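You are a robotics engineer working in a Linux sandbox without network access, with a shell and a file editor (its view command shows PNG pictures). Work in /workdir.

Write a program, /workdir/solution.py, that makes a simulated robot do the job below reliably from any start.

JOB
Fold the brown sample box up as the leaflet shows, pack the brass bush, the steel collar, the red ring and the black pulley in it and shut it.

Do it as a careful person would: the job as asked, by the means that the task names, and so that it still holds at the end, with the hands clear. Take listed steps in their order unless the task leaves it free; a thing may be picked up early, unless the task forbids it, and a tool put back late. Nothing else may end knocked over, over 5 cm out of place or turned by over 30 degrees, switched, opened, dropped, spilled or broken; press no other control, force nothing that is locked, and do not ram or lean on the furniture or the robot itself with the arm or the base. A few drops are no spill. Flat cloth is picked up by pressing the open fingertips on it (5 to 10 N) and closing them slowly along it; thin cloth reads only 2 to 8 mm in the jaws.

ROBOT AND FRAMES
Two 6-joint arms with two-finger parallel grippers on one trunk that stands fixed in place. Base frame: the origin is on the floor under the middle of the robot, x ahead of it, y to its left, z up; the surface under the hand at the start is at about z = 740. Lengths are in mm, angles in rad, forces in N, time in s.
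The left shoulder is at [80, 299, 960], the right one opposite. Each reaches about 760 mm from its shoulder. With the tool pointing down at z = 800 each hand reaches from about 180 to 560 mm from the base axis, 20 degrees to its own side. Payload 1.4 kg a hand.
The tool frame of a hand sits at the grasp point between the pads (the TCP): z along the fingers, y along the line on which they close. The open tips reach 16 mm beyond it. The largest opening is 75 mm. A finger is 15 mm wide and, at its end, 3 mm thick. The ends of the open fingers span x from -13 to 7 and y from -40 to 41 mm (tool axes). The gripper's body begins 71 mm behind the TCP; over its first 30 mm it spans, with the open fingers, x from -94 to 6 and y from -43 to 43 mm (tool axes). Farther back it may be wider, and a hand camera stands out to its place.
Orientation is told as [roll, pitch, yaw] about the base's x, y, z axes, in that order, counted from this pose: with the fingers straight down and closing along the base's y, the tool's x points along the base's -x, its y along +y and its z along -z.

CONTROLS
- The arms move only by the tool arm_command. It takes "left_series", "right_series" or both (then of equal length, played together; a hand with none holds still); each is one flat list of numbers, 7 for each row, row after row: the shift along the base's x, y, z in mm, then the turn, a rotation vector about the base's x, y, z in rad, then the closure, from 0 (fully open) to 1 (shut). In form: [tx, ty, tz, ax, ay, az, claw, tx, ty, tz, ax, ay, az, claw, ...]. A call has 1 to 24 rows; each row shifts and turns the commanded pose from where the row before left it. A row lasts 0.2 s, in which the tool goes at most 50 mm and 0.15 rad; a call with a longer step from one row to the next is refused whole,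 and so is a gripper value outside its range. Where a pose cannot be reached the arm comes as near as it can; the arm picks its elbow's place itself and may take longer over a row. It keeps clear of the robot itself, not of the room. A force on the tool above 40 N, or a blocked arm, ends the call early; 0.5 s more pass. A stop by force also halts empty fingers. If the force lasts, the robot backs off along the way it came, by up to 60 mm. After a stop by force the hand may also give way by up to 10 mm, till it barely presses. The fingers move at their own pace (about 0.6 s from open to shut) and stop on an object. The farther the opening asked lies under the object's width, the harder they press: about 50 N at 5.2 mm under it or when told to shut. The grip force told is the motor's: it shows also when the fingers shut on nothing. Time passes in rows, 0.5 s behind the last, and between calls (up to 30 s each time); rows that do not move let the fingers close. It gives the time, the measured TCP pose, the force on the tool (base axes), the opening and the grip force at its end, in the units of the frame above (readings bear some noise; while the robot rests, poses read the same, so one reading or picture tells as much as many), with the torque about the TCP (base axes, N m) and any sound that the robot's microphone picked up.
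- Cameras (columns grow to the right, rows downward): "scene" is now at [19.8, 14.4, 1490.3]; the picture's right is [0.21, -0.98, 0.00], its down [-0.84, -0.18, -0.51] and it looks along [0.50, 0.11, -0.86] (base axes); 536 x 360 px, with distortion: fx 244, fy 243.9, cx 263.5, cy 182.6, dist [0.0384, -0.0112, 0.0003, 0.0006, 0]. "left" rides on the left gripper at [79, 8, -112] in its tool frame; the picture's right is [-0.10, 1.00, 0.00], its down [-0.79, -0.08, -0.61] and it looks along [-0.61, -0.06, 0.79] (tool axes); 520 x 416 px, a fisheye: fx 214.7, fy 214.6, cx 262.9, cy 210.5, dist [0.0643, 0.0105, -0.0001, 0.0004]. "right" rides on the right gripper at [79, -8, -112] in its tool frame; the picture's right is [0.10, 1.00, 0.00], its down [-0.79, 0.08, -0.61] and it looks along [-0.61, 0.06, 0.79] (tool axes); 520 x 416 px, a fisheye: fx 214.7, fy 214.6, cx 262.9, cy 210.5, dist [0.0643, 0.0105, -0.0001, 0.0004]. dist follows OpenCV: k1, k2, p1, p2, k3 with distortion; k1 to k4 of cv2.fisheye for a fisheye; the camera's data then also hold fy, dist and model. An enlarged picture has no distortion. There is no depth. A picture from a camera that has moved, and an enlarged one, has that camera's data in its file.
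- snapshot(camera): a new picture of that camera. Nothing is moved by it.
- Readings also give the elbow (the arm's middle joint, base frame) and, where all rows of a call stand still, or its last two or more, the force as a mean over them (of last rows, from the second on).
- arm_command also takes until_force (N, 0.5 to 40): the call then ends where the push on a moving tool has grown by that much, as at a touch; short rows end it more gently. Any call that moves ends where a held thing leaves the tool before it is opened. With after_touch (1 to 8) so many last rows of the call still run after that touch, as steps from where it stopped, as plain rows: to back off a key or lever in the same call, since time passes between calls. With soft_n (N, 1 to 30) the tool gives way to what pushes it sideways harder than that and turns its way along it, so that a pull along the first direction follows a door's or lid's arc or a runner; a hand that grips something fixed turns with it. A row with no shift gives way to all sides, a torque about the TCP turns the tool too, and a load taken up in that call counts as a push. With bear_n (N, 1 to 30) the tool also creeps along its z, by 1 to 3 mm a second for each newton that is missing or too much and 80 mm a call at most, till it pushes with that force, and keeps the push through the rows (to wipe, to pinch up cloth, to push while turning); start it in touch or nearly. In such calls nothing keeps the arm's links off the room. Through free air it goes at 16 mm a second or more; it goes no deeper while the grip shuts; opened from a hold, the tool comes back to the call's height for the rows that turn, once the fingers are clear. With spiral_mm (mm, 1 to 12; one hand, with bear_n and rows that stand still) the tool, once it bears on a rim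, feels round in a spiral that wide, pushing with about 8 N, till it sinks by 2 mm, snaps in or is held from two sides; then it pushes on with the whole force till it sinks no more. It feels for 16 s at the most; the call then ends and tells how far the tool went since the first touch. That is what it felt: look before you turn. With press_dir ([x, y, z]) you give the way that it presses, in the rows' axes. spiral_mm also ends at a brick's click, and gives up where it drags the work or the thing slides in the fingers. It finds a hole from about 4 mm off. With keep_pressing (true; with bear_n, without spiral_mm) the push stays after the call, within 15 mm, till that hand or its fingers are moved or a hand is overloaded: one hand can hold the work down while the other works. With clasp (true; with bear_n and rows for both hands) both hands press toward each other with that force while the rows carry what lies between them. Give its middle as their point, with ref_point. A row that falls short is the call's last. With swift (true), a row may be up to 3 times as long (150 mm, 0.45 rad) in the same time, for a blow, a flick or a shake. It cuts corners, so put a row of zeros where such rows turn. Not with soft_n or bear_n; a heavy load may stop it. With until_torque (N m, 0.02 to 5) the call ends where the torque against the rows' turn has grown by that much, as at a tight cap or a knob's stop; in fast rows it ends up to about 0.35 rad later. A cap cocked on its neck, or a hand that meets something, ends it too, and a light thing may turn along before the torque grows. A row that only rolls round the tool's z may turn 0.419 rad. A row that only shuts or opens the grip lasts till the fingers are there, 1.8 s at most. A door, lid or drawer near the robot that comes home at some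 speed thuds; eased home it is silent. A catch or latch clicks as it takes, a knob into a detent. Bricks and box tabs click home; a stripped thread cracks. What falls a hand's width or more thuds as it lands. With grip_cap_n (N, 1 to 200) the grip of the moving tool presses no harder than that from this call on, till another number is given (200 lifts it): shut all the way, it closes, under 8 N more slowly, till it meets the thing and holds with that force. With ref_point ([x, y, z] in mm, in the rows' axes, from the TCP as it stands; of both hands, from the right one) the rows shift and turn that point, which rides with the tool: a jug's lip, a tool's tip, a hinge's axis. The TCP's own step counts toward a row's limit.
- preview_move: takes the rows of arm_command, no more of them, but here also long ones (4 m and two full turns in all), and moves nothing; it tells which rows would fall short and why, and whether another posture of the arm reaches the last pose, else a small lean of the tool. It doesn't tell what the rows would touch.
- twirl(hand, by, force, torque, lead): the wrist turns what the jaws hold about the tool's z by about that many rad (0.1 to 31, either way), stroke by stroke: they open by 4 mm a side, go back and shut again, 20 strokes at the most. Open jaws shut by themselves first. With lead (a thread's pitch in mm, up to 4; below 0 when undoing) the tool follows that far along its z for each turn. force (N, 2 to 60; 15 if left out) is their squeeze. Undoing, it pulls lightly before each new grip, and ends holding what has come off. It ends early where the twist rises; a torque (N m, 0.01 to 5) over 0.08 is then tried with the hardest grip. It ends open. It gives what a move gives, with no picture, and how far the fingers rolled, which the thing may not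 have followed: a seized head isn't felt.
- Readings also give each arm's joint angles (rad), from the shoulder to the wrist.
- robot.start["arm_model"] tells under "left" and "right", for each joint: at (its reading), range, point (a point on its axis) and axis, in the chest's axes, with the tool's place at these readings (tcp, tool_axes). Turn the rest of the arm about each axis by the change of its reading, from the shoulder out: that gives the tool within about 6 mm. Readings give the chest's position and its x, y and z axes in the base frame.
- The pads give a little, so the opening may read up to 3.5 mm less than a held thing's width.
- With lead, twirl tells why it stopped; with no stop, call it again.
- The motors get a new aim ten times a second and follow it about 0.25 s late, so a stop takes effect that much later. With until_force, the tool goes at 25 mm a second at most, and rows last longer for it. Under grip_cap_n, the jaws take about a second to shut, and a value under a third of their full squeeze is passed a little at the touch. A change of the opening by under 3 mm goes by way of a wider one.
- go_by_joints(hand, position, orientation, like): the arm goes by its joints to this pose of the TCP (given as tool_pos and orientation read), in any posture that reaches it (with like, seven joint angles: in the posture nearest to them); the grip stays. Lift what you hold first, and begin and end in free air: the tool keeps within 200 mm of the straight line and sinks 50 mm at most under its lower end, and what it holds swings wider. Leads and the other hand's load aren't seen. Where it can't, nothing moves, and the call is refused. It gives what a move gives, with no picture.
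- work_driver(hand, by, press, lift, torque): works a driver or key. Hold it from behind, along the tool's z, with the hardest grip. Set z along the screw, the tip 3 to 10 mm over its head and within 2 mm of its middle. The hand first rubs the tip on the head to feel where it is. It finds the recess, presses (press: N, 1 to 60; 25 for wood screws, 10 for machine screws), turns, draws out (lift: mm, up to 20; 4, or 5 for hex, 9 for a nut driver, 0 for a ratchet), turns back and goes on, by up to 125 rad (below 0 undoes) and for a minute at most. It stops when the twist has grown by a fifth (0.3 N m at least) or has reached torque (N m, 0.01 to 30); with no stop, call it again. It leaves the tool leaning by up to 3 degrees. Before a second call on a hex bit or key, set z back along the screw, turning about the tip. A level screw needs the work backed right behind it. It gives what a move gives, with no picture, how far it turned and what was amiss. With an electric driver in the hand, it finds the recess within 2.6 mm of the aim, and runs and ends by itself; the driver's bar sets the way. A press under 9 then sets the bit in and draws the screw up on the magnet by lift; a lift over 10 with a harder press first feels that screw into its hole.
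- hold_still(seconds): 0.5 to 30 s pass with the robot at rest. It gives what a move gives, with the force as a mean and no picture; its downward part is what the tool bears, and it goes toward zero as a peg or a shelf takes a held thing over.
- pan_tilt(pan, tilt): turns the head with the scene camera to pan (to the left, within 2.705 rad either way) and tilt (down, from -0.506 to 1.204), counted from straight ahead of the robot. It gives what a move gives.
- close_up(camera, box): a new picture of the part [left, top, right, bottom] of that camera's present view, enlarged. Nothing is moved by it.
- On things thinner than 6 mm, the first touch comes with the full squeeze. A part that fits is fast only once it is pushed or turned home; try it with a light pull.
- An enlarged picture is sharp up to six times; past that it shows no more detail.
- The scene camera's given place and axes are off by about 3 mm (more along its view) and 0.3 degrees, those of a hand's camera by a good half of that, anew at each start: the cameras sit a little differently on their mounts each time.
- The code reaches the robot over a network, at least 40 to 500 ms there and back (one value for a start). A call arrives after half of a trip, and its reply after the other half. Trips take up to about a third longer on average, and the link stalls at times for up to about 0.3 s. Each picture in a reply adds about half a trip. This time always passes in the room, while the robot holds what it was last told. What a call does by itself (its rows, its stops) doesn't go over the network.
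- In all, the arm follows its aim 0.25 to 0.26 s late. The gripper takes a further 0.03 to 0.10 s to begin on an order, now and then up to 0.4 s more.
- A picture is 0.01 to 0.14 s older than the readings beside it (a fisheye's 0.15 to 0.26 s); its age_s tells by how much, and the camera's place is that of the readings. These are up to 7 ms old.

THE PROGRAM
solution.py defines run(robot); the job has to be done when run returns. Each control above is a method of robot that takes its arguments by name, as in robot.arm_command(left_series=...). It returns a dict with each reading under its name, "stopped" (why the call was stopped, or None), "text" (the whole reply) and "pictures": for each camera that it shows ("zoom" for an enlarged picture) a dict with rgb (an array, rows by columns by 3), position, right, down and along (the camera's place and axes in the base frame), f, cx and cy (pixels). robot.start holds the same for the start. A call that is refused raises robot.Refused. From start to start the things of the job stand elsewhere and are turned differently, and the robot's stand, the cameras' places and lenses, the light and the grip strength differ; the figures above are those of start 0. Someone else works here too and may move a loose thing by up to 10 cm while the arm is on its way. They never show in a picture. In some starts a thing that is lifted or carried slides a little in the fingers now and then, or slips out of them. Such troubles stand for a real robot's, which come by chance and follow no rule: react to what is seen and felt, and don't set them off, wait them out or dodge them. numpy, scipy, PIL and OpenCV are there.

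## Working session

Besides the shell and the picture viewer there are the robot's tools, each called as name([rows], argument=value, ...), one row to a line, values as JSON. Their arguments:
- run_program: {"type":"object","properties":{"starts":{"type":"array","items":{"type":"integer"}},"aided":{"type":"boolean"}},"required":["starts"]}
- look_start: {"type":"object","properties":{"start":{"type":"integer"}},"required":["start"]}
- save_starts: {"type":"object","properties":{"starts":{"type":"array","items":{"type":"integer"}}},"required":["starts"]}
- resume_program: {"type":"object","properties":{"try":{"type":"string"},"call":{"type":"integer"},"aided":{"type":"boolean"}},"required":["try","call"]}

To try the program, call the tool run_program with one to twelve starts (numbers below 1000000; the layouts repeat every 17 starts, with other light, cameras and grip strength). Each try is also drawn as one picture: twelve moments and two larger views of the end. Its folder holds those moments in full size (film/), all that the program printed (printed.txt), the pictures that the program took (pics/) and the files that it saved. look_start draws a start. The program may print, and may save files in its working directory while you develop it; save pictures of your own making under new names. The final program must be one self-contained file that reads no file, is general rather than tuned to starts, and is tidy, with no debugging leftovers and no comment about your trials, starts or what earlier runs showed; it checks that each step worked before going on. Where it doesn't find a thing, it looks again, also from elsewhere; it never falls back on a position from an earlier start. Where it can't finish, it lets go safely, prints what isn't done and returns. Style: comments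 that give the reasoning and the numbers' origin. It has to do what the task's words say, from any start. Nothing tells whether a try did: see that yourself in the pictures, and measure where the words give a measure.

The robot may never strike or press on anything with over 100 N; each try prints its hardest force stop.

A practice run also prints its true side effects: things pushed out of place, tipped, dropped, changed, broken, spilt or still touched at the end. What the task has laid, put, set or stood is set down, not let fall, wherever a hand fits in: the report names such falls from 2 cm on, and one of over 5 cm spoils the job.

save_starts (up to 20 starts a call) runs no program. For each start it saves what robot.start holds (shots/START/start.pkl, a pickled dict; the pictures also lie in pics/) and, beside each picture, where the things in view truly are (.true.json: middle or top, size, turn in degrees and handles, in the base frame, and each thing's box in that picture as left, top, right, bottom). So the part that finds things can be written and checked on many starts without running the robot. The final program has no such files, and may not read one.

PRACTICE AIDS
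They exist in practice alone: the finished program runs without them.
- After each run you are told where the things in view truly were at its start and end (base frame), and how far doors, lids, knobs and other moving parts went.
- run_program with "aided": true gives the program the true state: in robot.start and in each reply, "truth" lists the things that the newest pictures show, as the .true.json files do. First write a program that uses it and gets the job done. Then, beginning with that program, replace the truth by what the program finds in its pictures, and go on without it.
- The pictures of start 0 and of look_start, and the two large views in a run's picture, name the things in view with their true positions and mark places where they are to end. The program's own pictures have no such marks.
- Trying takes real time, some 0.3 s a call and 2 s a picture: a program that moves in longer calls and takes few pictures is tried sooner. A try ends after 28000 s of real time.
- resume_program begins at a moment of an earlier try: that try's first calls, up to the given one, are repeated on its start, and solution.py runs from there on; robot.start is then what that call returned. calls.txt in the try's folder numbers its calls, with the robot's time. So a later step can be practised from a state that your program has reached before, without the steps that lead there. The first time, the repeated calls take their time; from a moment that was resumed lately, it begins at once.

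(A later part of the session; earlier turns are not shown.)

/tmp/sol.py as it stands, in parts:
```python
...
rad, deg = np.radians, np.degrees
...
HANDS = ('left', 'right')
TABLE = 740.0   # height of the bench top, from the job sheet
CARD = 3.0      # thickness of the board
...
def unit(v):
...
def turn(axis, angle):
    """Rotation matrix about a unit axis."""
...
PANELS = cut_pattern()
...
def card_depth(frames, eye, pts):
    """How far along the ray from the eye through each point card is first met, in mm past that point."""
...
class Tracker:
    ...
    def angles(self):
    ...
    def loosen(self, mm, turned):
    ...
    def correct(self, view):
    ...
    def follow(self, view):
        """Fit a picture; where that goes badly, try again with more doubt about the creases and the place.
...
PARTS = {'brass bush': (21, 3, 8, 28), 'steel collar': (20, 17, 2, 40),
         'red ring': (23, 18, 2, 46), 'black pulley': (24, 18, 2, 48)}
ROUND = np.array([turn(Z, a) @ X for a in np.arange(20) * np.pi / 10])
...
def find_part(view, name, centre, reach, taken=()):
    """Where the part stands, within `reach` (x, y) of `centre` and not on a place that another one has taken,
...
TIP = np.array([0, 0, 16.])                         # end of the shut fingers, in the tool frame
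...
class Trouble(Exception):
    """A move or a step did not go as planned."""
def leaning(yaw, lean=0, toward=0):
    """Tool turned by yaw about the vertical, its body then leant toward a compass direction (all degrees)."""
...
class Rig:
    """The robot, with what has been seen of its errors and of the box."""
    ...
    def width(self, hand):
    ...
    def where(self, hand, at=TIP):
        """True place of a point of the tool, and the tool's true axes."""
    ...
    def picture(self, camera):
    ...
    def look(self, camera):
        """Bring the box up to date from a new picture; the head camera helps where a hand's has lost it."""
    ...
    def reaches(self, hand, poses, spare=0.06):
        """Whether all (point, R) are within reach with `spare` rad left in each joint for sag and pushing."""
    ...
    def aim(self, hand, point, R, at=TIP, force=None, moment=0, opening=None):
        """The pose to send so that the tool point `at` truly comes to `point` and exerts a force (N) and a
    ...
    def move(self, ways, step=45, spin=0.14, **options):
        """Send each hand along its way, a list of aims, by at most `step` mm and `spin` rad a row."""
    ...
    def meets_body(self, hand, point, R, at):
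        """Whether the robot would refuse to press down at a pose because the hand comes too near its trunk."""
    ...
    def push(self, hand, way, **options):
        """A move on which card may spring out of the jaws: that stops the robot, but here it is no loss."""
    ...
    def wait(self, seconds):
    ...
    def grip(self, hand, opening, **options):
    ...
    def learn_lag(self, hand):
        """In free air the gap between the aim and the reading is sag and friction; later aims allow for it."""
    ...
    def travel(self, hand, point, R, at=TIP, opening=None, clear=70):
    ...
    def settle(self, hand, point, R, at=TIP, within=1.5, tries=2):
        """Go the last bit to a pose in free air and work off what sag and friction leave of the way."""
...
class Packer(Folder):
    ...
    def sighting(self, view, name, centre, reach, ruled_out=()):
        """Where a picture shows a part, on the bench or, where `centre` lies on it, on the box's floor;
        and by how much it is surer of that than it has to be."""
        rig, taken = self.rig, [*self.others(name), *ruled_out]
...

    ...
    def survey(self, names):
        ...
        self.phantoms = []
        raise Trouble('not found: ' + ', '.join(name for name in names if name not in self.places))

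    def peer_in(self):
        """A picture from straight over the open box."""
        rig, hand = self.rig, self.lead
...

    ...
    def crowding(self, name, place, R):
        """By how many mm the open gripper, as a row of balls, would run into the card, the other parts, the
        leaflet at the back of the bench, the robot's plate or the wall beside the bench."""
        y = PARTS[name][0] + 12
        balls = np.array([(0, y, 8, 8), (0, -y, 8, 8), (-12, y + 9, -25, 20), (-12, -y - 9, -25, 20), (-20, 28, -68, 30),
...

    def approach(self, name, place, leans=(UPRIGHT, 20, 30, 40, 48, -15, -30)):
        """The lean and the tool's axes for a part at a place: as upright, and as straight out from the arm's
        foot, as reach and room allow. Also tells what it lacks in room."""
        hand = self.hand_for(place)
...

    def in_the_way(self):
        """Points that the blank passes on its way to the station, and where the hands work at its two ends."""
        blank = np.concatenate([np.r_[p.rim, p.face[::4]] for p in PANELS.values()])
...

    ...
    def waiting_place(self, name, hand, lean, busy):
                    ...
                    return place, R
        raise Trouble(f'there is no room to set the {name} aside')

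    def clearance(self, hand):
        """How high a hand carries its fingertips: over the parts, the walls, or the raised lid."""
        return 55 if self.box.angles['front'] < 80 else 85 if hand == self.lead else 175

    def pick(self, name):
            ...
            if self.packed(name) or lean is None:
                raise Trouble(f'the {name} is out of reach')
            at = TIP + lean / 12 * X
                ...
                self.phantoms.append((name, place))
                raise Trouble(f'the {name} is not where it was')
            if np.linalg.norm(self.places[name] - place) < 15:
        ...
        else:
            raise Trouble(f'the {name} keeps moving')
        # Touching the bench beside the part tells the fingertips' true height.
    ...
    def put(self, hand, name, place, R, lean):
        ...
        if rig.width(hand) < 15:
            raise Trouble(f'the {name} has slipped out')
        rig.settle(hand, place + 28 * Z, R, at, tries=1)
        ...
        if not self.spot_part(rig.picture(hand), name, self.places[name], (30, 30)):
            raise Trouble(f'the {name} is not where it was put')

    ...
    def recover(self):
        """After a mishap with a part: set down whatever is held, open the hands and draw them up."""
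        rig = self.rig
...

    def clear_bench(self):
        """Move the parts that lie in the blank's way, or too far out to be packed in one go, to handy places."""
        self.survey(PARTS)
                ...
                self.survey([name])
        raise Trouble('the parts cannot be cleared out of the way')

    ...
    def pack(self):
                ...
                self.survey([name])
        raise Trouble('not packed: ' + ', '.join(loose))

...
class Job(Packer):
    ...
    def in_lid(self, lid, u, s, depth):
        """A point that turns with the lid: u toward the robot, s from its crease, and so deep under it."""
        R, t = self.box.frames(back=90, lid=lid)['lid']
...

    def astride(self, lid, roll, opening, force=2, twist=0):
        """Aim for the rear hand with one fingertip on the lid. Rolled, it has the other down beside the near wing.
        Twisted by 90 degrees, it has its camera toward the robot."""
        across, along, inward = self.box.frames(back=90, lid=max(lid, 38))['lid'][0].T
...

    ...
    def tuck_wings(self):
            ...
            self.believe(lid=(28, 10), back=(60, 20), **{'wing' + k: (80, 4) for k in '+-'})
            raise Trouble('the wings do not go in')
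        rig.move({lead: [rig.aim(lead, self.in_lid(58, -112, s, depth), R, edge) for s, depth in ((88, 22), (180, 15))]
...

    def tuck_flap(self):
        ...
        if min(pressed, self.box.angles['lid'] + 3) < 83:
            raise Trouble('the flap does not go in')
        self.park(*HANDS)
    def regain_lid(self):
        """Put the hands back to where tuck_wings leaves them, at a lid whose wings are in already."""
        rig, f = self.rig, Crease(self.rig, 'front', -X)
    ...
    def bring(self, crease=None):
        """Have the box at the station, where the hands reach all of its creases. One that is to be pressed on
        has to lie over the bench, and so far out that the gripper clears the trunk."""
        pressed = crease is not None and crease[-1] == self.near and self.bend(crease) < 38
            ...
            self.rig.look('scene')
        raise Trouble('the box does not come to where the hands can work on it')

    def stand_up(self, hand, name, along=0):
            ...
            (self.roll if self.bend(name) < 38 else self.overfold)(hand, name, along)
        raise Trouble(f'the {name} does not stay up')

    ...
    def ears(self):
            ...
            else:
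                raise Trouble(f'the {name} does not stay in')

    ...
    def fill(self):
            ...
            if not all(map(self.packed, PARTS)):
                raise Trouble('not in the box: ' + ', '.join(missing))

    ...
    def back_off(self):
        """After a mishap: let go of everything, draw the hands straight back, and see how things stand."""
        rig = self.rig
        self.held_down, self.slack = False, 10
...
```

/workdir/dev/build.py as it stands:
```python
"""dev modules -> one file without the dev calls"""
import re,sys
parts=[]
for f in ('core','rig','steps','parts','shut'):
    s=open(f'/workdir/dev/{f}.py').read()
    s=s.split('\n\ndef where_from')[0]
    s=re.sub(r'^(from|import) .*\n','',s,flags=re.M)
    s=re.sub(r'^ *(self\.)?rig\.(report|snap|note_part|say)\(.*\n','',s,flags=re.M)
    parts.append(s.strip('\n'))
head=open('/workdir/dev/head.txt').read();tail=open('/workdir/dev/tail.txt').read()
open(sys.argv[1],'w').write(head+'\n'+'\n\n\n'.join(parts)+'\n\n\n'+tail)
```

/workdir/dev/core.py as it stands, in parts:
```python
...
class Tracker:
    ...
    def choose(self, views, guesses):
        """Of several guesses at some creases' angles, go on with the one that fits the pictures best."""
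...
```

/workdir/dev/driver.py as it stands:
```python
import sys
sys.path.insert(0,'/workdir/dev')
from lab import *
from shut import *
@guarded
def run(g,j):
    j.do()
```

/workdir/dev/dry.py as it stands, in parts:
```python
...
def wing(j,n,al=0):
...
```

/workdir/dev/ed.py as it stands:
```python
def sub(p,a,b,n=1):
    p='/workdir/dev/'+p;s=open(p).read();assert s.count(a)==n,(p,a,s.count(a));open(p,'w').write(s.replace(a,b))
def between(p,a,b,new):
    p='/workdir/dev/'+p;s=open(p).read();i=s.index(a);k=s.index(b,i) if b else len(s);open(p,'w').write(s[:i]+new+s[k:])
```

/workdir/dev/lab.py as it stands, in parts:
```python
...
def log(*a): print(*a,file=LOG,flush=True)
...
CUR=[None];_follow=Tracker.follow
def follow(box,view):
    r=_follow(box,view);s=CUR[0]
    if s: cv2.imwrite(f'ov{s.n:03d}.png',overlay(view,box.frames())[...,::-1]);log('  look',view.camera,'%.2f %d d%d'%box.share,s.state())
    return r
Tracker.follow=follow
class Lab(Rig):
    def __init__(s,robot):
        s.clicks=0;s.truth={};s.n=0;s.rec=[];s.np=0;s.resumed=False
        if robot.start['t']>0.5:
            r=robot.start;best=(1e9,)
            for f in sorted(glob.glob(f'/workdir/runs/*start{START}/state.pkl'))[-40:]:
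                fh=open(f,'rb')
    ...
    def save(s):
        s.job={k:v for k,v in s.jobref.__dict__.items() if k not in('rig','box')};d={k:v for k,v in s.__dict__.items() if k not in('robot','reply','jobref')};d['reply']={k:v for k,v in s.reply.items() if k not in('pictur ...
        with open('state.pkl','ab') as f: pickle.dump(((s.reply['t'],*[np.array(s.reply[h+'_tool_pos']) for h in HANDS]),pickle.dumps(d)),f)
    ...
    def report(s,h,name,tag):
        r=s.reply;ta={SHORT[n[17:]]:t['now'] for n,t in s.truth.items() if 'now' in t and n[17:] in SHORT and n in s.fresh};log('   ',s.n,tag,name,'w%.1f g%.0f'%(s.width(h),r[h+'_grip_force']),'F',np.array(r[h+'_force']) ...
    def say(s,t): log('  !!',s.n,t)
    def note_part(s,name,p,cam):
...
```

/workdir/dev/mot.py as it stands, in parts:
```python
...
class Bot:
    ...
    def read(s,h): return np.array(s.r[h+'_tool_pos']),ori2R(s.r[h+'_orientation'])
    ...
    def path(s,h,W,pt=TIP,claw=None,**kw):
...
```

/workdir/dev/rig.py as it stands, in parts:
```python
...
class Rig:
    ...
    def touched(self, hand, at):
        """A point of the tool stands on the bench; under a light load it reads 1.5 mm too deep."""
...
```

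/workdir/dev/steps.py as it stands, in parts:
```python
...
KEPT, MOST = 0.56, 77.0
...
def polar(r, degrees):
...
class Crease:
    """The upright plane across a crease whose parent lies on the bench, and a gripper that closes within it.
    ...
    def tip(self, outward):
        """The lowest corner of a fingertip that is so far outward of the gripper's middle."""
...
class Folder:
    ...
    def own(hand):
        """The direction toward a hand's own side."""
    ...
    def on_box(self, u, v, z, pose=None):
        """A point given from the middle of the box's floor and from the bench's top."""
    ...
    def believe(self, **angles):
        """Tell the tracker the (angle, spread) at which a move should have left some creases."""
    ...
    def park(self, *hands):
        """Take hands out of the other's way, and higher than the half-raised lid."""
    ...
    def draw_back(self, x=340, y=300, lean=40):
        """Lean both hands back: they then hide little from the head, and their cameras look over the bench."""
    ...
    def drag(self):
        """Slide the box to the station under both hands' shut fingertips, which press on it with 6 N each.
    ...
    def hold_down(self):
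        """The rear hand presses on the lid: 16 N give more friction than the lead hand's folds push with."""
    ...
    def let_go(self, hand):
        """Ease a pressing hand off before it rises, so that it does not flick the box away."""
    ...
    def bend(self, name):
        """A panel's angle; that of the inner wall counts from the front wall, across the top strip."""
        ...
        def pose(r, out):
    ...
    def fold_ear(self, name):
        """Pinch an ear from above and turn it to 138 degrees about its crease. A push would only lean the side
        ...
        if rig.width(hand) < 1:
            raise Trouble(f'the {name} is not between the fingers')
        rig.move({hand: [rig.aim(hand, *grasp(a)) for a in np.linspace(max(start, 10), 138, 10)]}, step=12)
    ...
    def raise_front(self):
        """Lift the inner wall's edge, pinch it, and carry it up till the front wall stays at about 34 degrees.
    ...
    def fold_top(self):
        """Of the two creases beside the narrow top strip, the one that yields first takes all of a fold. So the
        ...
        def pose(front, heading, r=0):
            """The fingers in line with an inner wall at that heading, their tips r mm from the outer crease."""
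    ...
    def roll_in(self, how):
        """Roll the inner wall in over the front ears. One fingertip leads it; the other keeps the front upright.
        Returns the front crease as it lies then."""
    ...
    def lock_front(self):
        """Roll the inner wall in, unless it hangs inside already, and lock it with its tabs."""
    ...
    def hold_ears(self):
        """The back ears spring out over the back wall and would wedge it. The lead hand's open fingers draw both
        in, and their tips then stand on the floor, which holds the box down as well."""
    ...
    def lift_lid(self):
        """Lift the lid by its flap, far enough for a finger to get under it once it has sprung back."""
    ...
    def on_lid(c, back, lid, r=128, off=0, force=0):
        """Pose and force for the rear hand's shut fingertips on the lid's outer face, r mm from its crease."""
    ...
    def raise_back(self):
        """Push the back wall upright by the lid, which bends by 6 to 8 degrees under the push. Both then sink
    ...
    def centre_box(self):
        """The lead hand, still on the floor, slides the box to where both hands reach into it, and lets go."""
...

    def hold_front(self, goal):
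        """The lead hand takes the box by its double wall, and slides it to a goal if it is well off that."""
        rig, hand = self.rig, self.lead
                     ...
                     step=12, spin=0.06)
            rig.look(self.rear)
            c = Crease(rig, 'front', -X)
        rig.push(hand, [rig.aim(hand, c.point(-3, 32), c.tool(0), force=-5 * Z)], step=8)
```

```bash
cd /workdir/dev; cat > /tmp/e.py <<'E'
from ed import *
f='steps.py'
sub(f,'''    def hold_front(self, goal):
        """The lead hand takes the box by its double wall, and slides it to a goal if it is well off that."""''',
'''    def hold_front(self, goal, camera):
        """The lead hand takes the box by its double wall and holds it down. If the box is well off a goal, the
        hand first slides it there and a camera checks on that."""''')
sub(f,'''            rig.look(self.rear)
            c = Crease(rig, 'front', -X)
        rig.push''','''            rig.look(camera)
            c = Crease(rig, 'front', -X)
        rig.push''')
E
PYTHONPATH=.:$PYTHONPATH python3 /tmp/e.py
cat > parts.py <<'E'
from steps import *

# ---------------------------------------------------------------- packing

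UPRIGHT = 10   # degrees that the hand leans toward its camera when it sets a part into the box
LOW = 38       # mm over the bench at which a carried part clears the others, and would not fall far
SURE = 0.78    # a part in plain view has a likeness of 0.9 or more; the room's own shapes come up to 0.75
CAMERA = np.array([84, 0, -112.])   # middle of a hand's camera in the tool frame, from the job sheet


class Packer(Folder):
    """Finds the parts, clears them out of the blank's way, and packs them into the open box."""

    def __init__(self, rig):
        super().__init__(rig)
        # Where each part was last seen, and places at which a closer look has not found what was thought there.
        self.places, self.phantoms = {}, []

    def packed(self, name):
        return name in self.places and self.places[name][2] > TABLE + 1

    def others(self, name):
        return [place for other, place in self.places.items() if other != name]

    @staticmethod
    def hand_for(place):
        return 'left' if place[1] > 0 else 'right'

    # ------------------------------------------------------------ finding them

    def sighting(self, view, name, centre, reach, ruled_out=()):
        """Where a picture shows a part, on the bench or, where `centre` lies on it, on the box's floor;
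        and by how much it is surer of that than it has to be."""
        rig, taken = self.rig, [*self.others(name), *ruled_out]
        for hand in HANDS:
            # A hand camera is a black lump of the pulley's size: what lies behind it does not count.
            ray = rig.where(hand, CAMERA + [4, 0, -8])[0] - view.eye
            if hand != view.camera and ray[2] < 0:
                taken += [(view.eye + ray * (z - view.eye[2]) / ray[2]) * [1, 1, 0] + TABLE * Z
                          for z in (TABLE - 10, TABLE + 30)]
        place, likely = find_part(view, name, centre, reach, taken)
        rig.say('%s %s %.2f' % (name, view.camera, likely))
        return place, likely - SURE

    def spot_part(self, view, name, centre, reach):
        """Tells whether a picture shows a part near a place, and notes where."""
        place, surplus = self.sighting(view, name, centre, reach)
        if surplus > 0:
            self.places[name] = place
        self.rig.note_part(name, place if surplus > 0 else None, view.camera)
        return surplus > 0

    def survey(self, names):
        """Find these parts anew, and those whose place is not known. For hidden ones, look from other places."""
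        rig, best = self.rig, {name: 0 for name in PARTS if name in names or name not in self.places}
        hints = []
        for name in best:
            self.places.pop(name, None)
        for x, y, lean in ((340, 300, 40), (290, 320, 0), (340, 180, 40), (340, 400, 30)):
            self.draw_back(x, y, lean)
            for camera in ('scene', *HANDS):
                view = rig.picture(camera)
                self.box.follow(view)
                # The head searches the bench as far as the arms reach, a hand its own half of that.
                centre = (self.edge + 230) * X + (0 if camera == 'scene' else 290 * self.own(camera)) + TABLE * Z
                for name in [name for name in best if best[name] < 0.15]:
                    place, surplus = self.sighting(view, name, centre, (240, 620 if camera == 'scene' else 340),
                                                   [place for other, place in self.phantoms if other == name])
                    # Two cameras that half recognise a part at one place are as good as one that is sure.
                    if surplus > -0.2:
                        if any(eye != camera and other == name and np.linalg.norm(there - place) < 25
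                               for eye, other, there in hints):
                            surplus = max(surplus, 0.01)
                        hints.append((camera, name, place))
                    if surplus > best[name]:
                        self.places[name], best[name] = place, surplus
                        rig.note_part(name, place, camera)
                if all(surplus > 0.15 for surplus in best.values()):
                    break
            if lean == 0 and self.box.angles['front'] > 80:
                view = self.peer_in()
                for name in best:
                    if name not in self.places:
                        self.spot_part(view, name, self.on_box(0, 0, CARD), (70, 55))
            if len(self.places) == len(PARTS):
                return
        self.phantoms = []
        raise Trouble('not found: ' + ', '.join(name for name in PARTS if name not in self.places))

    def peer_in(self):
        """A picture from straight over the open box."""
        rig, hand, side = self.rig, self.lead, self.own(self.lead)
        R = leaning(-90 * side[1], 15, 90 * side[1])
        rig.travel(hand, self.on_box(0, 0, 75) - 45 * side, R, opening=75, clear=130)
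        view = rig.picture(hand)
        self.box.follow(view)
        return view

    # ------------------------------------------------------------ room and reach

    def crowding(self, name, place, R):
        """By how many mm the open gripper, as a row of balls, would run into the card, the other parts, the
        robot's trunk (x = 180), the wall beside the bench or the leaflet that leans at the back of it.
        Card that would hide the part from the hand's camera counts as 30 mm."""
        y, frames = PARTS[name][0] + 12, self.box.frames()
        balls = np.array([(0, y, 8, 8), (0, -y, 8, 8), (-12, y + 9, -25, 20), (-12, -y - 9, -25, 20),
                          (-20, 28, -68, 30), (-20, -28, -68, 30), (-70, 0, -75, 32), (*CAMERA, 26)])
        at, size = place + (balls[:, :3] - TIP) @ R.T, balls[:, 3]
        card = np.concatenate([PANELS[n].face @ A.T + t for n, (A, t) in frames.items()])
        raised = np.array([place + 1000 * Z, *card[card[:, 2] > TABLE + 10]])
        gaps = [cKDTree(raised).query(at)[0] - 5, at[:, 0] - 180, at[:, 1] - self.ends[0] + 30,
                np.where(at[:, 2] > TABLE + 45, self.edge + 335 + 0.3 * (at[:, 2] - TABLE) - at[:, 0], 99)]
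        gaps += [np.linalg.norm(at - other - 4 * Z, axis=1) - 25 for other in self.others(name)]
        hidden = card_depth(frames, at[-1] + 50 * Z, place + 10 * Z + y * ROUND[::5]).min() < 0
        return (size - np.array(gaps)).clip(0).max(1).sum() + 30 * hidden

    def approach(self, name, place, leans=(UPRIGHT, 20, 30, 40, 48, 52, -15, -30)):
        """The lean and the tool's axes for a part at a place: as upright, and as straight out from the arm's
        foot, as reach and room allow. Also tells what it lacks in room."""
        hand = self.hand_for(place)
        out = place - self.rig.chains[hand].point[0]
        heading, options = deg(np.arctan2(out[1], out[0])), []
        for lean in leans:
            for swing in (0, 30, -30, 60, -60, 90, -90):
                R = leaning(heading + swing, lean, heading + swing + 180)
                crowding = self.crowding(name, place, R)
                cost = crowding + abs(lean - UPRIGHT) / 2 + abs(swing) / 30 + 30 * (lean > 40)
                options.append((cost, lean, R, crowding))
        for _, lean, R, crowding in sorted(options, key=lambda option: option[0]):
            # A closer look may put the part farther out; beyond a lean of 52 degrees the camera meets the bench.
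            far = place + unit(out * [1, 1, 0]) * min(18, 3 * (52 - lean))
            if self.rig.reaches(hand, [(place, R), (far, R), (far + 60 * Z, R)]) and not (
                    place[0] < 370 and self.rig.meets_body(hand, place - 6 * X, R, TIP)):
                return lean, R, crowding
        return None, None, np.inf

    def in_the_way(self):
        """Points that the blank passes on its way to the station, and where the hands work at its two ends."""
        blank = np.concatenate([np.r_[p.rim, p.face[::4]] for p in PANELS.values()])
        poses = [self.box.pose + k * self.gap(self.station) for k in np.linspace(0, 1, 9)]
        ends = [self.on_box(u, v, 0, self.station) for u in (-45, 0, 45) for v in (-215, 350)]
        return np.concatenate([blank @ turn(Z, pose[2]).T + [*pose[:2], TABLE] for pose in poses] + [ends])

    def by_lid(self, name, pose):
        """Whether the half-raised lid of a box at that pose leaves the hand no room over a part: it ends 245 mm
        from the floor's middle, and the gripper needs another 65."""
        u, v, _ = (self.places[name] - self.on_box(0, 0, 0, pose)) @ turn(Z, pose[2])
        return self.box.angles['back'] > 10 and abs(u) < 150 and 80 < v < 310

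    def handy(self, name, place, busy):
        """Whether a part can wait at this place till it is packed: beyond the raised lid, in easy reach, and
        with a good finger's width between its rim and the `busy` points."""
        lean, _, crowding = self.approach(name, place) if abs(place[1]) > 315 else (None, None, 0)
        return lean == UPRIGHT and crowding < 6 and np.linalg.norm(busy - place, axis=1).min() > 58

    def waiting_place(self, name, hand, lean, busy):
        """The handy place on a hand's side of the bench that is nearest to the box, and the tool's axes for it."""
        side = self.own(hand)
        grid = [x * X + y * side + TABLE * Z for x in np.arange(self.edge + 60, 500, 20) for y in range(345, 540, 15)]
        for place in sorted(grid, key=lambda place: np.linalg.norm(place[:2] - [380, 350 * side[1]])):
            if (self.ends[0] + 60 < place[1] < self.ends[1] - 60 and np.linalg.norm(busy - place, axis=1).min() > 70
                    and all(np.linalg.norm(other - place) > 85 for other in self.others(name))
                    and self.handy(name, place, busy)):
                _, R, crowding = self.approach(name, place, [lean])
                if crowding < 10:
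                    return place, R
        raise Trouble(f'there is no room to set the {name} aside')

    def clearance(self, hand):
        """How high a hand carries its fingertips: over the parts, the walls, or the raised lid."""
        return 55 if self.box.angles['front'] < 80 else 85 if hand == self.lead else 175

    # ------------------------------------------------------------ handling them

    @staticmethod
    def lowest(lean):
        """The corner of the fingertips that meets the bench first when the hand leans."""
        return TIP + lean / 12 * X

    def pick(self, name):
        """Take a part from the bench, following it if it is moved meanwhile; returns the hand and its lean."""
        rig, (radius, _, ledge, width) = self.rig, PARTS[name]
        for _ in range(5):
            place = self.places[name]
            hand, (lean, R, _) = self.hand_for(place), self.approach(name, place)
            if self.packed(name) or lean is None or self.by_lid(name, self.box.pose):
                raise Trouble(f'the {name} is out of reach')
            at = self.lowest(lean)
            rig.travel(hand, place + 50 * Z, R, at, min(75, 2 * radius + 24), self.clearance(hand))
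            view = rig.picture(hand)
            if not self.spot_part(view, name, place, (130, 130)):
                self.phantoms.append((name, place))
                raise Trouble(f'the {name} is not where it was')
            # The flatter the camera looks, the more a wrong height of the hand puts the part off along its view.
            off = self.places[name] - place
            if np.linalg.norm(off) < 15 + 0.7 * max(0, lean - UPRIGHT):
                break
        else:
            raise Trouble(f'the {name} keeps moving')
        # So the open fingers first touch the bench astride the part, and the picture is read again with that height.
        place = place + (off if rig.reaches(hand, [(place + off, R)], 0.02) else off @ R[:, 1] * R[:, 1])
        rig.settle(hand, place + 32 * Z, R, at, tries=1)
        rig.move({hand: [rig.aim(hand, place + 11 * Z, R, at)]}, step=8)
        rig.move({hand: [rig.aim(hand, place, R, at, -3.5 * Z)]}, step=4)
        rig.report(hand, name, 'ground %.1f' % (rig.where(hand, at)[0][2] - TABLE))
        if rig.where(hand, at)[0][2] > TABLE + 13:
            raise Trouble(f'a finger has come down on the {name}')
        rig.touched(hand, at)
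        self.box.correct(view)
        self.spot_part(view, name, self.places[name], (45, 45))
        # Leaning fingers have to reach past its middle, or they would squeeze it out. They close in over the
        # flange, if it has one, and then take it as deep as they can.
        place = self.places[name] + 7 * R[:, 2] * [1, 1, 0]
        rig.settle(hand, place + 11 * Z, R, at, within=2.5)
        rig.grip(hand, width + 6)
        rig.move({hand: [rig.aim(hand, place + ledge * Z, R, at, -1.5 * Z)]}, step=4)
        rig.grip(hand, 0)
        rig.report(hand, name, 'gripped')
        # The pads give, so the opening reads up to 3.5 mm less than the part's width.
        if not width - 4 < rig.width(hand) < width + 2:
            raise Trouble(f'the {name} is not between the fingers')
        return hand, lean

    def put(self, hand, name, place, R, lean):
        """Lower the held part till it stands under a push of 4 N, let go of it and see where it is."""
        rig, at, tips = self.rig, self.lowest(lean), place + PARTS[name][2] * Z
        if rig.width(hand) < 15:
            raise Trouble(f'the {name} has slipped out')
        rig.settle(hand, tips + 28 * Z, R, at, tries=1)
        rig.move({hand: [rig.aim(hand, tips + 11 * Z, R, at)]}, step=8)
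        rig.move({hand: [rig.aim(hand, tips, R, at, -4 * Z)]}, step=4)
        rig.report(hand, name, 'set %.1f' % (rig.where(hand, at)[0] - tips)[2])
        rig.push(hand, [rig.aim(hand, tips, R, at, -1 * Z),
                        rig.aim(hand, tips + 2 * Z, R, at, opening=rig.width(hand) + 12)], step=8)
        rig.move({hand: [rig.aim(hand, tips + up * Z, R, at) for up in (25, 70)]}, step=15)
        self.places[name] = place
        rig.wait(0.5)
        if not self.spot_part(rig.picture(hand), name, place, (30, 30)):
            raise Trouble(f'the {name} is not where it was put')

    def set_aside(self, name, hand, lean, busy):
        """Carry the held part to a waiting place and stand it there."""
        place, R = self.waiting_place(name, hand, lean, busy)
        self.rig.travel(hand, place + 36 * Z, R, clear=LOW if self.box.angles['front'] < 80 else 85)
        self.put(hand, name, place, R, lean)

    def recover(self):
        """After a mishap with a part: set down whatever is held, open the hands and draw them up."""
        rig = self.rig
        for hand in HANDS:
            point, R = rig.where(hand)
            if rig.opening[hand] < 5 and rig.width(hand) > 15:
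                # The touch that ends this move is reported as a stop.
                with suppress(Trouble):
                    down = rig.aim(hand, point * [1, 1, 0] + TABLE * Z, R, force=-2 * Z)
                    rig.move({hand: [down]}, step=5, until_force=12)
                rig.grip(hand, min(75, rig.width(hand) + 12))
            point = rig.where(hand)[0]
            if point[2] < TABLE + 60 and rig.width(hand) > 15:
                rig.push(hand, [rig.aim(hand, point - 60 * R[:, 2], R)], step=15)

    def clear_bench(self):
        """Move the parts that lie in the blank's way, or too far out to be packed in one go, to handy places."""
        self.survey(PARTS)
        for _ in range(10):
            busy = self.in_the_way()
            awkward = [name for name, place in self.places.items() if not self.handy(name, place, busy)]
            if not awkward:
                return
            name = min(awkward, key=lambda name: self.places[name][0])
            try:
                self.set_aside(name, *self.pick(name), busy)
            except Trouble:
                self.recover()
                self.survey([name])
        raise Trouble('the parts cannot be cleared out of the way')

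    def berth(self, name, hand):
        """A free place on the box's floor: one of four in a square, in the hand's own row if it can be, that
        leave the fingers room between the parts and the walls. Else whatever room is left."""
        row = -31 if hand == self.lead else 31
        spots = [(u, v) for v in (row, -row) for u in (33, -33)]
        spots += [(u, v) for u in range(-44, 45, 11) for v in (-40, 0, 40)]
        return next((u, v) for room in (58, 50, 0) for u, v in spots
                    if all(np.linalg.norm(other - self.on_box(u, v, CARD)) > room for other in self.others(name)))

    def stow(self, name, hand):
        """Carry the held part over the front wall or the lid, stand it in the box and take the hand away."""
        rig, (u, v) = self.rig, self.berth(name, hand)

        def tool():
            """Closing along the box's length, with the camera toward the hand's own side."""
            yaw = (deg(self.box.pose[2]) + 90) % 180 - 90 - 90 * self.own(hand)[1]
            return leaning(yaw, UPRIGHT, yaw + 180)

        if hand == self.rear:
            rig.travel(hand, self.on_box(u, 170, 175), tool(), clear=175)
        elif (rig.where(hand)[0] - self.on_box(0, -200, 0)) @ self.own(hand) > 0:
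            rig.travel(hand, self.on_box(u, -165, LOW), tool(), clear=LOW)
        rig.travel(hand, self.on_box(u, v, 85), tool(), clear=85)
        rig.look(hand)
        rig.settle(hand, self.on_box(u, v, 65), tool(), tries=1)
        self.put(hand, name, self.on_box(u, v, CARD), tool(), UPRIGHT)
        if hand == self.rear:
            rig.move({hand: [rig.aim(hand, self.on_box(0, 170, 175), rig.where(hand)[1])]})
        else:
            self.park(hand)

    def shift_box(self, aside):
        """Slide the open box, with the parts in it, to the middle or 150 mm aside, away from what its lid covers."""
        rig, hand, goal = self.rig, self.lead, self.middle + 150 * aside * self.own(self.lead)
        if np.hypot(*self.gap(goal)[:2]) < 45:
            return
        inside = {name: (place - self.on_box(0, 0, 0)) @ turn(Z, self.box.pose[2])
                  for name, place in self.places.items() if self.packed(name)}
        self.park(self.rear)
        self.hold_front(goal, 'scene')
        point, R = rig.where(hand)
        rig.push(hand, [rig.aim(hand, point, R)], step=8)
        rig.grip(hand, 30)
        rig.move({hand: [rig.aim(hand, point + 55 * Z, R)]}, step=20)
        self.park(hand)
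        rig.look('scene')
        self.places.update({name: self.on_box(*place) for name, place in inside.items()})

    def pack(self):
        """Pack the parts one by one, those on the lead hand's side first. A part that has to be taken with a
        leaning hand, or from beside the lid, is first set down where it can be taken upright."""
        for _ in range(16):
            if len(self.places) < len(PARTS):
                try:
                    self.survey([])
                except Trouble:
                    self.shift_box(aside=True)
                    self.survey([])
            loose = [name for name in PARTS if not self.packed(name)]
            if not loose:
                return self.shift_box(aside=False)
            name = min(loose, key=lambda name: (self.hand_for(self.places[name]) == self.rear, self.places[name][0]))
            hemmed_in = self.by_lid(name, self.middle)
            self.shift_box(aside=hemmed_in)
            try:
                hand, lean = self.pick(name)
                if lean == UPRIGHT and not hemmed_in:
                    self.stow(name, hand)
                else:
                    self.set_aside(name, hand, lean, self.on_box(0, 0, 0)[None])
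            except Trouble:
                self.recover()
                del self.places[name]
        raise Trouble('not packed: ' + ', '.join(loose))
E
cat > shut.py <<'E'
from parts import *

# ---------------------------------------------------------------- shutting


class Closer(Packer):
    """Shuts the lid. Its wings and flap rest some 13 degrees short of square, so each would land on a wall unless
    a finger holds it in while the lid comes down."""

    @property
    def inward(self):
        """The sign of u toward the robot."""
        return 1 if self.near == '+' else -1

    def in_lid(self, lid, u, s, depth):
        """A point that turns with the lid: u toward the robot, s from its crease, and so deep under it."""
        R, t = self.box.frames(back=90, lid=lid)['lid']
        return R @ [self.inward * u, PANELS['lid'].at[1] + s, depth] + t

    def astride(self, lid, roll, opening, force=2, twist=0, u=29):
        """Aim for the rear hand with one fingertip on the lid. Rolled, it has the other down beside the near wing.
        Twisted by 90 degrees, it has its camera toward the robot. Its wrist follows the lid from 38 degrees on."""
        across, along, under = self.box.frames(back=90, lid=max(lid, 38))['lid'][0].T
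        near = self.inward * across
        z = np.cos(rad(roll)) * under - np.sin(rad(roll)) * near
        R = np.c_[-along, np.cross(z, -along), z]
        side = np.sign(R[:, 1] @ near)
        return self.rig.aim(self.rear, self.in_lid(lid, u, 112, -2), R @ turn(Z, rad(twist * side)),
                            TIP - side * opening / 2 * Y, force * unit(under - Z), opening=opening)

    def rear_tips(self):
        """The rear hand's inner and outer fingertip: toward the robot, above the lid's crease, and forward of it."""
        rig, (R, t) = self.rig, self.box.frames(back=90, lid=0)['lid']
        tips = [(rig.where(self.rear, TIP + s * rig.width(self.rear) / 2 * Y)[0] - t) @ R for s in (-1, 1)]
        return sorted(((tip - PANELS['lid'].at) * [self.inward, 1, 1] for tip in tips), key=lambda tip: tip[0])

    def lid_reached(self):
        """The lid's angle as the fingertip on it tells."""
        _, up, forward = self.rear_tips()[0]
        return deg(np.arctan2(forward + 2, up))

    def lid_over(self):
        """With the lead hand holding the box, the rear hand pushes the back wall upright and the lid on to 32
        degrees, where the wings are just short of the side walls, and gets astride the lid's near edge."""
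        rig, lead, rear = self.rig, self.lead, self.rear
        c = Crease(rig, 'back', -X)
        rig.travel(rear, c.point(120, 215), c.tool(-25), opening=0, clear=215)
        self.believe(back=(self.box.angles['back'] - 3, 6))
        rig.look(rear)
        self.hold_front(self.middle, rear)
        c, back, lid = Crease(rig, 'back', -X, 29), self.box.angles['back'], self.box.angles['lid']
        rig.move({rear: [rig.aim(rear, c.point(*(polar(215, back + lid) + [15, 25])), c.tool(-45)),
                         rig.aim(rear, *self.on_lid(c, back, lid, 175, 12)[:2]),
                         rig.aim(rear, *self.on_lid(c, back, lid, off=6))]}, step=25)
        rig.move({rear: [rig.aim(rear, *self.on_lid(c, b, lid + 9, r, force=2))
                         for b, r in np.linspace((back, 124), (90, 112), 5)]}, step=15)
        rig.move({rear: [self.astride(a, 0, 0, twist=twist) for a, twist in np.linspace((14, 80), (24, 0), 5)]},
                 step=12)
        rig.move({rear: [self.astride(25, *way) for way in ((0, 25), (0, 50), (0, 75), (10, 75), (20, 75))]}, step=8)
        self.believe(back=(90, 1), lid=(25, 4), **{'back ear' + k: (90, 1) for k in '+-'})
        self.box.follow(rig.picture(rear))
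        rig.move({rear: [self.astride(26, *way) for way in ((22, 69), (23, 62), (24, 55))]}, step=8)
        rig.report(rear, 'lid', 'astride')
        # The lead hand rolls out from under the flap about its outer tip, which keeps the box from sliding off.
        f = Crease(rig, 'front', -X)
        rig.push(lead, [rig.aim(lead, f.point(CARD / 2, up), f.tool(tilt), f.tip(opening / 2), -f.out, opening=opening)
                        for up, tilt, opening in ((32, 0, 9), (34, -8, 20), (38, -28, 26), (40, -50, 26))],
                 step=8, spin=0.1)
        rig.move({rear: [self.astride(32, 24, 55)]}, step=8)

    def tuck_wings(self, half):
        """Each hand holds one wing `half` mm from the lid's middle (the side walls' faces are at 90) while the lid
        comes down. Tells whether they went in; if not, the lid is let back up."""
        rig, lead, rear = self.rig, self.lead, self.rear
        f = Crease(rig, 'front', -X)
        R, edge = f.tool(-50), TIP + [6, 0, -2]
        rig.move({lead: [rig.aim(lead, f.point(25, 62), R, opening=26),
                         rig.aim(lead, f.point(35, 105), R, opening=0)]}, step=15)
        self.believe(lid=(36, 4), **{'wing' + self.near: (108, 10)})
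        rig.move({lead: [rig.aim(lead, self.in_lid(36, -115, s, depth), R, edge)
                         for s, depth in ((140, 90), (110, 35), (110, 35))]})
        rig.learn_lag(lead)
        rig.look(lead)
        lid = self.box.angles['lid']
        rig.settle(lead, self.in_lid(lid, -108, 88, 22), R, edge, tries=1)
        rig.settle(lead, self.in_lid(lid, -half, 88, 22), R, edge, within=3)
        # The near wing's spring shoves the soft arm aside, so that is sent farther till its fingertip is there.
        u = 29
        for _ in range(3):
            out = self.rear_tips()[1][0] - half
            rig.report(rear, 'lid', 'far wing %.1f' % out)
            if out < 1.5:
                break
            u -= min(1.3 * out, 8)
            rig.move({rear: [self.astride(32, 24, 55, u=u)] * 2}, step=4)
        rig.move({lead: [rig.aim(lead, self.in_lid(a, -half, 88, 22), R, edge) for a in (46, 58)],
                  rear: [self.astride(a, 24, 55, u=u) for a in (46, 58)]}, step=6)
        lid = self.lid_reached()
        rig.report(rear, 'lid', 'wings in %.0f' % lid)
        away = [rig.aim(lead, self.in_lid(58, -112, s, depth), R, edge) for s, depth in ((88, 22), (180, 15))]
        rig.move({lead: away + [rig.aim(lead, f.point(25, 100), R)] * 3,
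                  rear: [self.astride(min(58, lid), *way) for way in ((21, 67), (15, 75))]}, step=20)
        self.believe(lid=(lid - 3, 5), **{'wing' + k: (89, 2) for k in '+-'})
        rig.learn_lag(lead)
        rig.look(lead)
        # A wing that stands on its side wall stops the lid at about 42 degrees.
        if self.box.angles['lid'] > 49:
            return True
        rig.move({rear: [self.astride(*way) for way in (
            (30, 15, 75), (26, 22, 69), (26, 23, 62), (26, 24, 55), (32, 24, 55))]}, step=8)
        return False

    def tuck_flap(self, over):
        """The lead hand bends the flap in to `over` degrees (it passes the front wall from 97 on) while the lid
        comes down. Tells whether it went in; if not, the lid is let back up."""
        rig, lead, rear = self.rig, self.lead, self.rear
        R, lid = Crease(rig, 'front', -X).tool(-55), self.box.angles['lid']
        # The rear hand's aim for 58 degrees holds the lid at what has just been seen.
        ahead = lid - 58

        def on_flap(lid, flap, r, force=0):
            A, t = self.box.frames(back=90, lid=lid, flap=flap)['flap']
            return A @ (PANELS['flap'].at + [-8 * self.inward, r, -CARD]) + t, R, TIP, force * A[:, 2]

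        rig.settle(lead, *on_flap(lid, 62, 28)[:2], tries=1)
        rig.move({lead: [rig.aim(lead, *on_flap(lid, flap, 27, force)) for flap, force in ((85, 1), (over, 3))]},
                 step=5)
        # The fingertip climbs the flap as that goes down, so that it stays over the front wall.
        for a, flap, r in ((68, over, 26), (73, over - 2, 24), (79, over - 7, 20)):
            rig.move({lead: [rig.aim(lead, *on_flap(a, flap, r, 3))], rear: [self.astride(a - ahead, 15, 75, 3)]},
                     step=4)
        rig.move({lead: [rig.aim(lead, on_flap(79, 101, 20)[0] - k * R[:, 2], R) for k in (10, 70, 70, 70)]}, step=15)
        self.believe(lid=(79, 4), flap=(92, 5))
        rig.look(lead)
        rig.move({rear: [self.astride(a, 15, 75, force) for a, force in ((84, 3), (90, 4))]}, step=5)
        # A flap that stands on the front wall stops the lid at about 73 degrees; it is not forced.
        if self.lid_reached() > 80:
            rig.move({rear: [self.astride(90, 15, 75, 9)]}, step=5)
            rig.wait(2)
        rig.report(rear, 'lid', 'pressed %.0f' % self.lid_reached())
        if self.lid_reached() > 83:
            return True
        rig.move({rear: [self.astride(a, 15, 75) for a in (73, 65, 58)],
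                  lead: [rig.aim(lead, Crease(rig, 'front', -X).point(25, 100), R)]}, step=8)
        self.believe(lid=(58, 5), flap=(78, 6))
        rig.look(lead)
        return False

    def regain_lid(self):
        """Put the hands back to where tuck_wings leaves them, at a lid whose wings are in already."""
        rig, f = self.rig, Crease(self.rig, 'front', -X)
        rig.travel(self.lead, f.point(25, 100), f.tool(-50), opening=0, clear=120)
        self.believe(lid=(self.box.angles['lid'], 10))
        rig.look(self.lead)
        lid = self.box.angles['lid']
        p, R, _ = self.astride(lid, 15, 75, 0)
        rig.travel(self.rear, p - 35 * R[:, 2], R, 0 * Z, 75, clear=190)
        rig.move({self.rear: [self.astride(lid, 15, 75)]}, step=6)


# ---------------------------------------------------------------- the job


class Job(Closer):
    """The leaflet's steps in their order. Each starts from what the pictures show, so it can be taken up again."""

    def __init__(self, rig):
        super().__init__(rig)
        # Whether the parts are out of the way, and how many mm the box may lie off the station.
        self.cleared, self.slack = False, 24

    def bring(self, crease=None):
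        """Have the box at the station, where the hands reach all of its creases. One that is to be pressed on
        has to lie over the bench, and so far out that the gripper clears the trunk."""
        pressed = crease is not None and crease[-1] == self.near and self.bend(crease) < 38
        self.station[0] = max(self.edge + (115 if crease else 88), 388)
        for _ in range(4):
            gap = self.gap(self.station)
            astray = np.hypot(*gap[:2]) > self.slack or abs(gap[2]) > self.slack / 240 or (
                pressed and Crease(self.rig, crease, Y).origin[0] < max(self.edge + 13, 286))
            self.slack = 24
            if astray and self.held_down:
                self.let_go(self.rear)
            if not self.cleared or np.hypot(*gap[:2]) > 50:
                self.clear_bench()
                self.cleared = True
            if not astray:
                return
            self.drag()
            self.park(*HANDS)
            self.rig.look('scene')
        raise Trouble('the box does not come to where the hands can work on it')

    def stand_up(self, hand, name, along=0):
        """Work on a panel till it is seen to stay up. From 38 degrees on a finger fits under it."""
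        for _ in range(8):
            if self.bend(name) > MOST - 5:
                return
            self.bring(name)
            (self.roll if self.bend(name) < 38 else self.overfold)(hand, name, along)
        raise Trouble(f'the {name} does not stay up')

    def sides(self):
        for k in (self.near, self.far):
            self.stand_up(self.lead, 'side' + k, 25)

    def ears(self):
        for name in (ear + k for ear in ('back ear', 'front ear') for k in (self.far, self.near)):
            for _ in range(3):
                if self.box.angles[name] > MOST - 7:
                    break
                self.bring()
                self.hold_down()
                self.fold_ear(name)
            else:
                raise Trouble(f'the {name} does not stay in')

    def front(self):
        self.hold_down()
        if self.box.angles['front'] < 15:
            self.raise_front()
        if self.bend('inner') < 38:
            self.fold_top()
        self.lock_front()
        self.let_go(self.rear)
        self.park(*HANDS)

    def wings(self):
        for name, along in (('wing' + self.near, 0), ('wing' + self.far, 0), ('flap', 30)):
            self.stand_up(self.rear, name, along)

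    def back(self):
        if self.box.angles['back'] + self.box.angles['lid'] < 8:
            self.lift_lid()
        else:
            self.hold_ears()
        self.raise_back()
        self.centre_box()

    def fill(self):
        """Pack the parts, and count them in a last look from above before the lid hides them."""
        self.pack()
        self.park(self.rear)
        view = self.peer_in()
        missing = [name for name in PARTS if not self.spot_part(view, name, self.places[name], (25, 25))]
        self.park(self.lead)
        if missing:
            self.survey(missing)
            if not all(map(self.packed, PARTS)):
                raise Trouble('not in the box: ' + ', '.join(missing))

    def shut(self):
        """Tuck the wings and then the flap in, farther at each attempt, and see that the lid stays down alone."""
        if self.box.angles['lid'] < 49:
            self.lid_over()
            if not any(self.tuck_wings(half) for half in (84, 80, 76)):
                raise Trouble('the wings do not go in')
        else:
            self.regain_lid()
        if not any(self.tuck_flap(over) for over in (117, 127, 137)):
            raise Trouble('the flap does not go in')
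        self.let_go(self.rear)
        self.believe(lid=(90, 5), flap=(89, 2))
        self.rig.look(self.lead)
        if self.box.angles['lid'] < 80:
            raise Trouble('the lid does not stay shut')
        self.park(*HANDS)

    def back_off(self, guesses):
        """After a mishap: let go of everything, draw the hands straight back, and see how things stand.
        The guesses are states that the creases may have sprung to."""
        rig = self.rig
        self.held_down, self.slack = False, 10
        with suppress(Trouble):
            self.recover()
        for hand in HANDS:
            point, R = rig.where(hand)
            if point[2] < TABLE + 160:
                with suppress(Trouble):
                    rig.push(hand, [rig.aim(hand, point, R)], step=10)
                with suppress(Trouble):
                    rig.push(hand, [(*rig.sent[hand], min(75, rig.width(hand) + 20))], grip_cap_n=200)
                    p, R = rig.sent[hand]
                    rig.push(hand, [(p - 55 * R[:, 2], R, None)], step=12)
        for hand in HANDS:
            with suppress(Trouble):
                self.park(hand)
        self.box.loosen(15, 0.08)
        with suppress(Trouble):
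            self.box.choose([rig.picture(camera) for camera in ('scene', *HANDS)], [{}, *guesses])

    def plan(self):
        """Each step with its name, and with the stages at which a mishap may leave it."""
        rolls = [dict(front=f, top=t, inner=i) for f, t, i in ((30, 5, 16), (45, 55, 25), (60, 60, 70), (88, 78, 102))]
        lids = [dict(back=b, lid=l, flap=f)
                for b, l, f in ((0, 0, 77), (28, 0, 77), (47, 22, 77), (88, 60, 80), (90, 90, 89))]
        return [('finding the box', self.find_box, []),
                ('raising the sides', self.sides, []),
                ('turning the ears in', self.ears, []),
                ('rolling the front wall in', self.front, rolls),
                ('raising the wings and the flap', self.wings, []),
                ('raising the back wall', self.back, lids[:2]),
                ('packing the parts', self.fill, []),
                ('shutting the lid', self.shut, lids[1:])]

    def do(self):
        """Give each step three attempts. Whatever goes wrong, the hands let go before anything else is done."""
        plan = self.plan()
        for index, (_, step, guesses) in enumerate(plan):
            for _ in range(3):
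                self.rig.say('== ' + step.__name__)
                try:
                    step()
                    break
                except Exception as mishap:
                    reason = str(mishap)
                    self.rig.note_mishap(mishap)
                    self.back_off(guesses)
            else:
                print(f'Stopped ({reason}). Not done: ' + ', '.join(what for what, _, _ in plan[index:]) + '.')
                return
        print('The box is folded, packed and shut.')
E
cat > head.txt <<'E'
"""Folds the brown sample box as its leaflet shows, packs the four turned parts into it and shuts it.

The blank is modelled as 15 rigid panels joined by creases. A Kalman filter fits that model to the edges in every
picture, and with it the errors of the soft arms, so that each fold is aimed from a close look and checked by
another. The arms have no force sensor: forces are set by aiming beyond what is touched.

Lengths are in mm, forces in N and moments in N mm. Crease angles, tilts and leans are in degrees, other angles in rad.
"""
import re
import time
from contextlib import suppress

import cv2
import numpy as np
from scipy.spatial import cKDTree
from scipy.spatial.transform import Rotation
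E
cat > tail.txt <<'E'
def run(robot):
    Job(Rig(robot)).do()
E
cat > /tmp/e.py <<'E'
from ed import *
sub('build.py','(report|snap|note_part|say)','(report|snap|note_part|note_mishap|say)')
sub('lab.py',"'%.2f %d d%d'%box.share","'%.2f'%r")
sub('lab.py',"    def say(s,t):","""    def note_mishap(s,t): s.say('TROUBLE '+repr(t)[:160]+' @ '+' '.join(f'{f.name}:{f.lineno}' for f in traceback.extract_tb(t.__traceback__)[1:]))
    def say(s,t):""")
sub('lab.py',"Tracker.follow=follow","""Tracker.follow=follow
def _tinit(t,*a):
    Exception.__init__(t,*a)
    if CUR[0] and 'not reach' not in a[0] and 'stopped' not in a[0]: log('  ??',CUR[0].n,a[0][:120])
Trouble.__init__=_tinit
def start_at(j,k):
    plan=j.plan()[k:];j.plan=lambda:plan""")
sub('lab.py',"if k not in('rig','box')}","if k not in('rig','box','plan')}")
E
PYTHONPATH=.:$PYTHONPATH python3 /tmp/e.py; python3 build.py /tmp/sol.py; wc -l /tmp/sol.py; awk 'length>120{print FILENAME": "FNR": "length}' /tmp/sol.py; python3 -m pyflakes /tmp/sol.py; python3 -c "
import ast;ast.parse(open('/tmp/sol.py').read())"; cat driver.py
cat > ../solution.py <<'E'
import sys; sys.path.insert(0,'/workdir/dev')
from lab import *
from shut import *
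@guarded
def run(g,j):
    j.middle=np.array([max(j.edge+88,388.),0,j.station[2]])
    start_at(j,6);j.do()
E
```

```text
2114 /tmp/sol.py
import sys
sys.path.insert(0,'/workdir/dev')
from lab import *
from shut import *
@guarded
def run(g,j):
    j.do()
python3.13: No module named pyflakes
```

resume_program(try="091_start130", call=846, aided=true)

```text
start 130: the program ran to its end; ended at 1502 s after 119 calls; force stops 2, the hardest at 40 N; side effects: none; picture: runs/092_start130/film.png
truly, at the start (base frame, mm): brown sample box middle [439.0, -64.0, 741.0], turned 21.0 degrees; brass bush middle [475.0, 361.0, 750.0], turned -2.0 degrees; brown sample box inside top [438.0, -62.0, 743.0], turned 21.0 degrees; steel collar middle [533.0, -351.0, 748.0], turned -146.0 degrees; red ring middle [325.0, -337.0, 749.0], turned 52.0 degrees; black pulley middle [552.0, 215.0, 749.0], turned -129.0 degrees; brown sample box left front ear middle [367.0, -201.0, 741.0], turned to -0.0 degrees (shut 90.0, open 0.0); brown sample box left side middle [331.0, -105.0, 741.0], turned to 0.0 degrees (shut 90.0, open 0.0); brown sample box front wall middle [474.0, -158.0, 741.0], turned to -0.0 degrees (shut 90.0, open 0.0); brown sample box wall top middle [484.0, -184.0, 741.0], turned to -0.0 degrees (shut 90.0, open 0.0); brown sample box inner wall middle [493.0, -209.0, 741.0], turned to 0.0 degrees (shut 90.0, open 0.0); brown sample box left lid wing middle [270.0, 86.0, 741.0], turned to 0.0 degrees (shut 90.0, open 0.0); brown sample box lid middle [370.0, 120.0, 741.0], turned to 0.0 degrees (shut 90.0, open 0.0); brown sample box lid flap middle [338.0, 205.0, 741.0], turned to 0.0 degrees (shut 90.0, open 0.0); brown sample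 box back wall middle [404.0, 30.0, 741.0], turned to -0.0 degrees (shut 90.0, open 0.0); brown sample box left back ear middle [296.0, -11.0, 741.0], turned to 0.0 degrees (shut 90.0, open 0.0)
truly, at the end (base frame, mm): brown sample box middle [396.0, -3.0, 741.0], turned 1.0 degrees; brown sample box inside top [396.0, -2.0, 743.0], turned 1.0 degrees; brown sample box wall top middle [397.0, -77.0, 790.0], turned to 77.5 degrees (shut 90.0, open 0.0); brown sample box left back ear middle [329.0, 68.0, 766.0], turned to 89.9 degrees (shut 90.0, open 0.0); brown sample box front wall middle [397.0, -80.0, 766.0], turned to 89.6 degrees (shut 90.0, open 0.0); brown sample box inner wall middle [397.0, -73.0, 767.0], turned to 101.4 degrees (shut 90.0, open 0.0); brown sample box back wall middle [394.0, 73.0, 766.0], turned to 90.4 degrees (shut 90.0, open 0.0); brown sample box left side middle [304.0, -6.0, 766.0], turned to 89.5 degrees (shut 90.0, open 0.0); brown sample box left lid wing middle [308.0, -3.0, 768.0], turned to 87.8 degrees (shut 90.0, open 0.0); brown sample box lid middle [395.0, 1.0, 786.0], turned to 92.2 degrees (shut 90.0, open 0.0); brown sample box right side middle [487.0, -1.0, 766.0], turned to 89.5 degrees (shut 90.0, open 0.0)
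truly, parts that move: brown sample box left front ear turns from 90 (shut) to 0 (open) degrees: -0 at the start, -6.7 to 137.1 on the way, 89.6 at the end; brown sample box left side turns from 90 (shut) to 0 (open) degrees: 0 at the start, 0 to 139.3 on the way, 89.5 at the end; brown sample box front wall turns from 90 (shut) to 0 (open) degrees: -0 at the start, -1.3 to 92.3 on the way, 89.6 at the end; brown sample box wall top turns from 90 (shut) to 0 (open) degrees: -0 at the start, -0.2 to 97.5 on the way, 77.5 at the end; brown sample box inner wall turns from 90 (shut) to 0 (open) degrees: 0 at the start, 0 to 109.2 on the way, 101.4 at the end; brown sample box left lid wing turns from 90 (shut) to 0 (open) degrees: 0 at the start, 0 to 138.3 on the way, 87.8 at the end; brown sample box lid turns from 90 (shut) to 0 (open) degrees: 0 at the start, -1.9 to 92.2 on the way, 92.2 at the end; brown sample box lid flap turns from 90 (shut) to 0 (open) degrees: 0 at the start, 0 to 140 on the way, 88.1 at the end
The box is folded, packed and shut.
```

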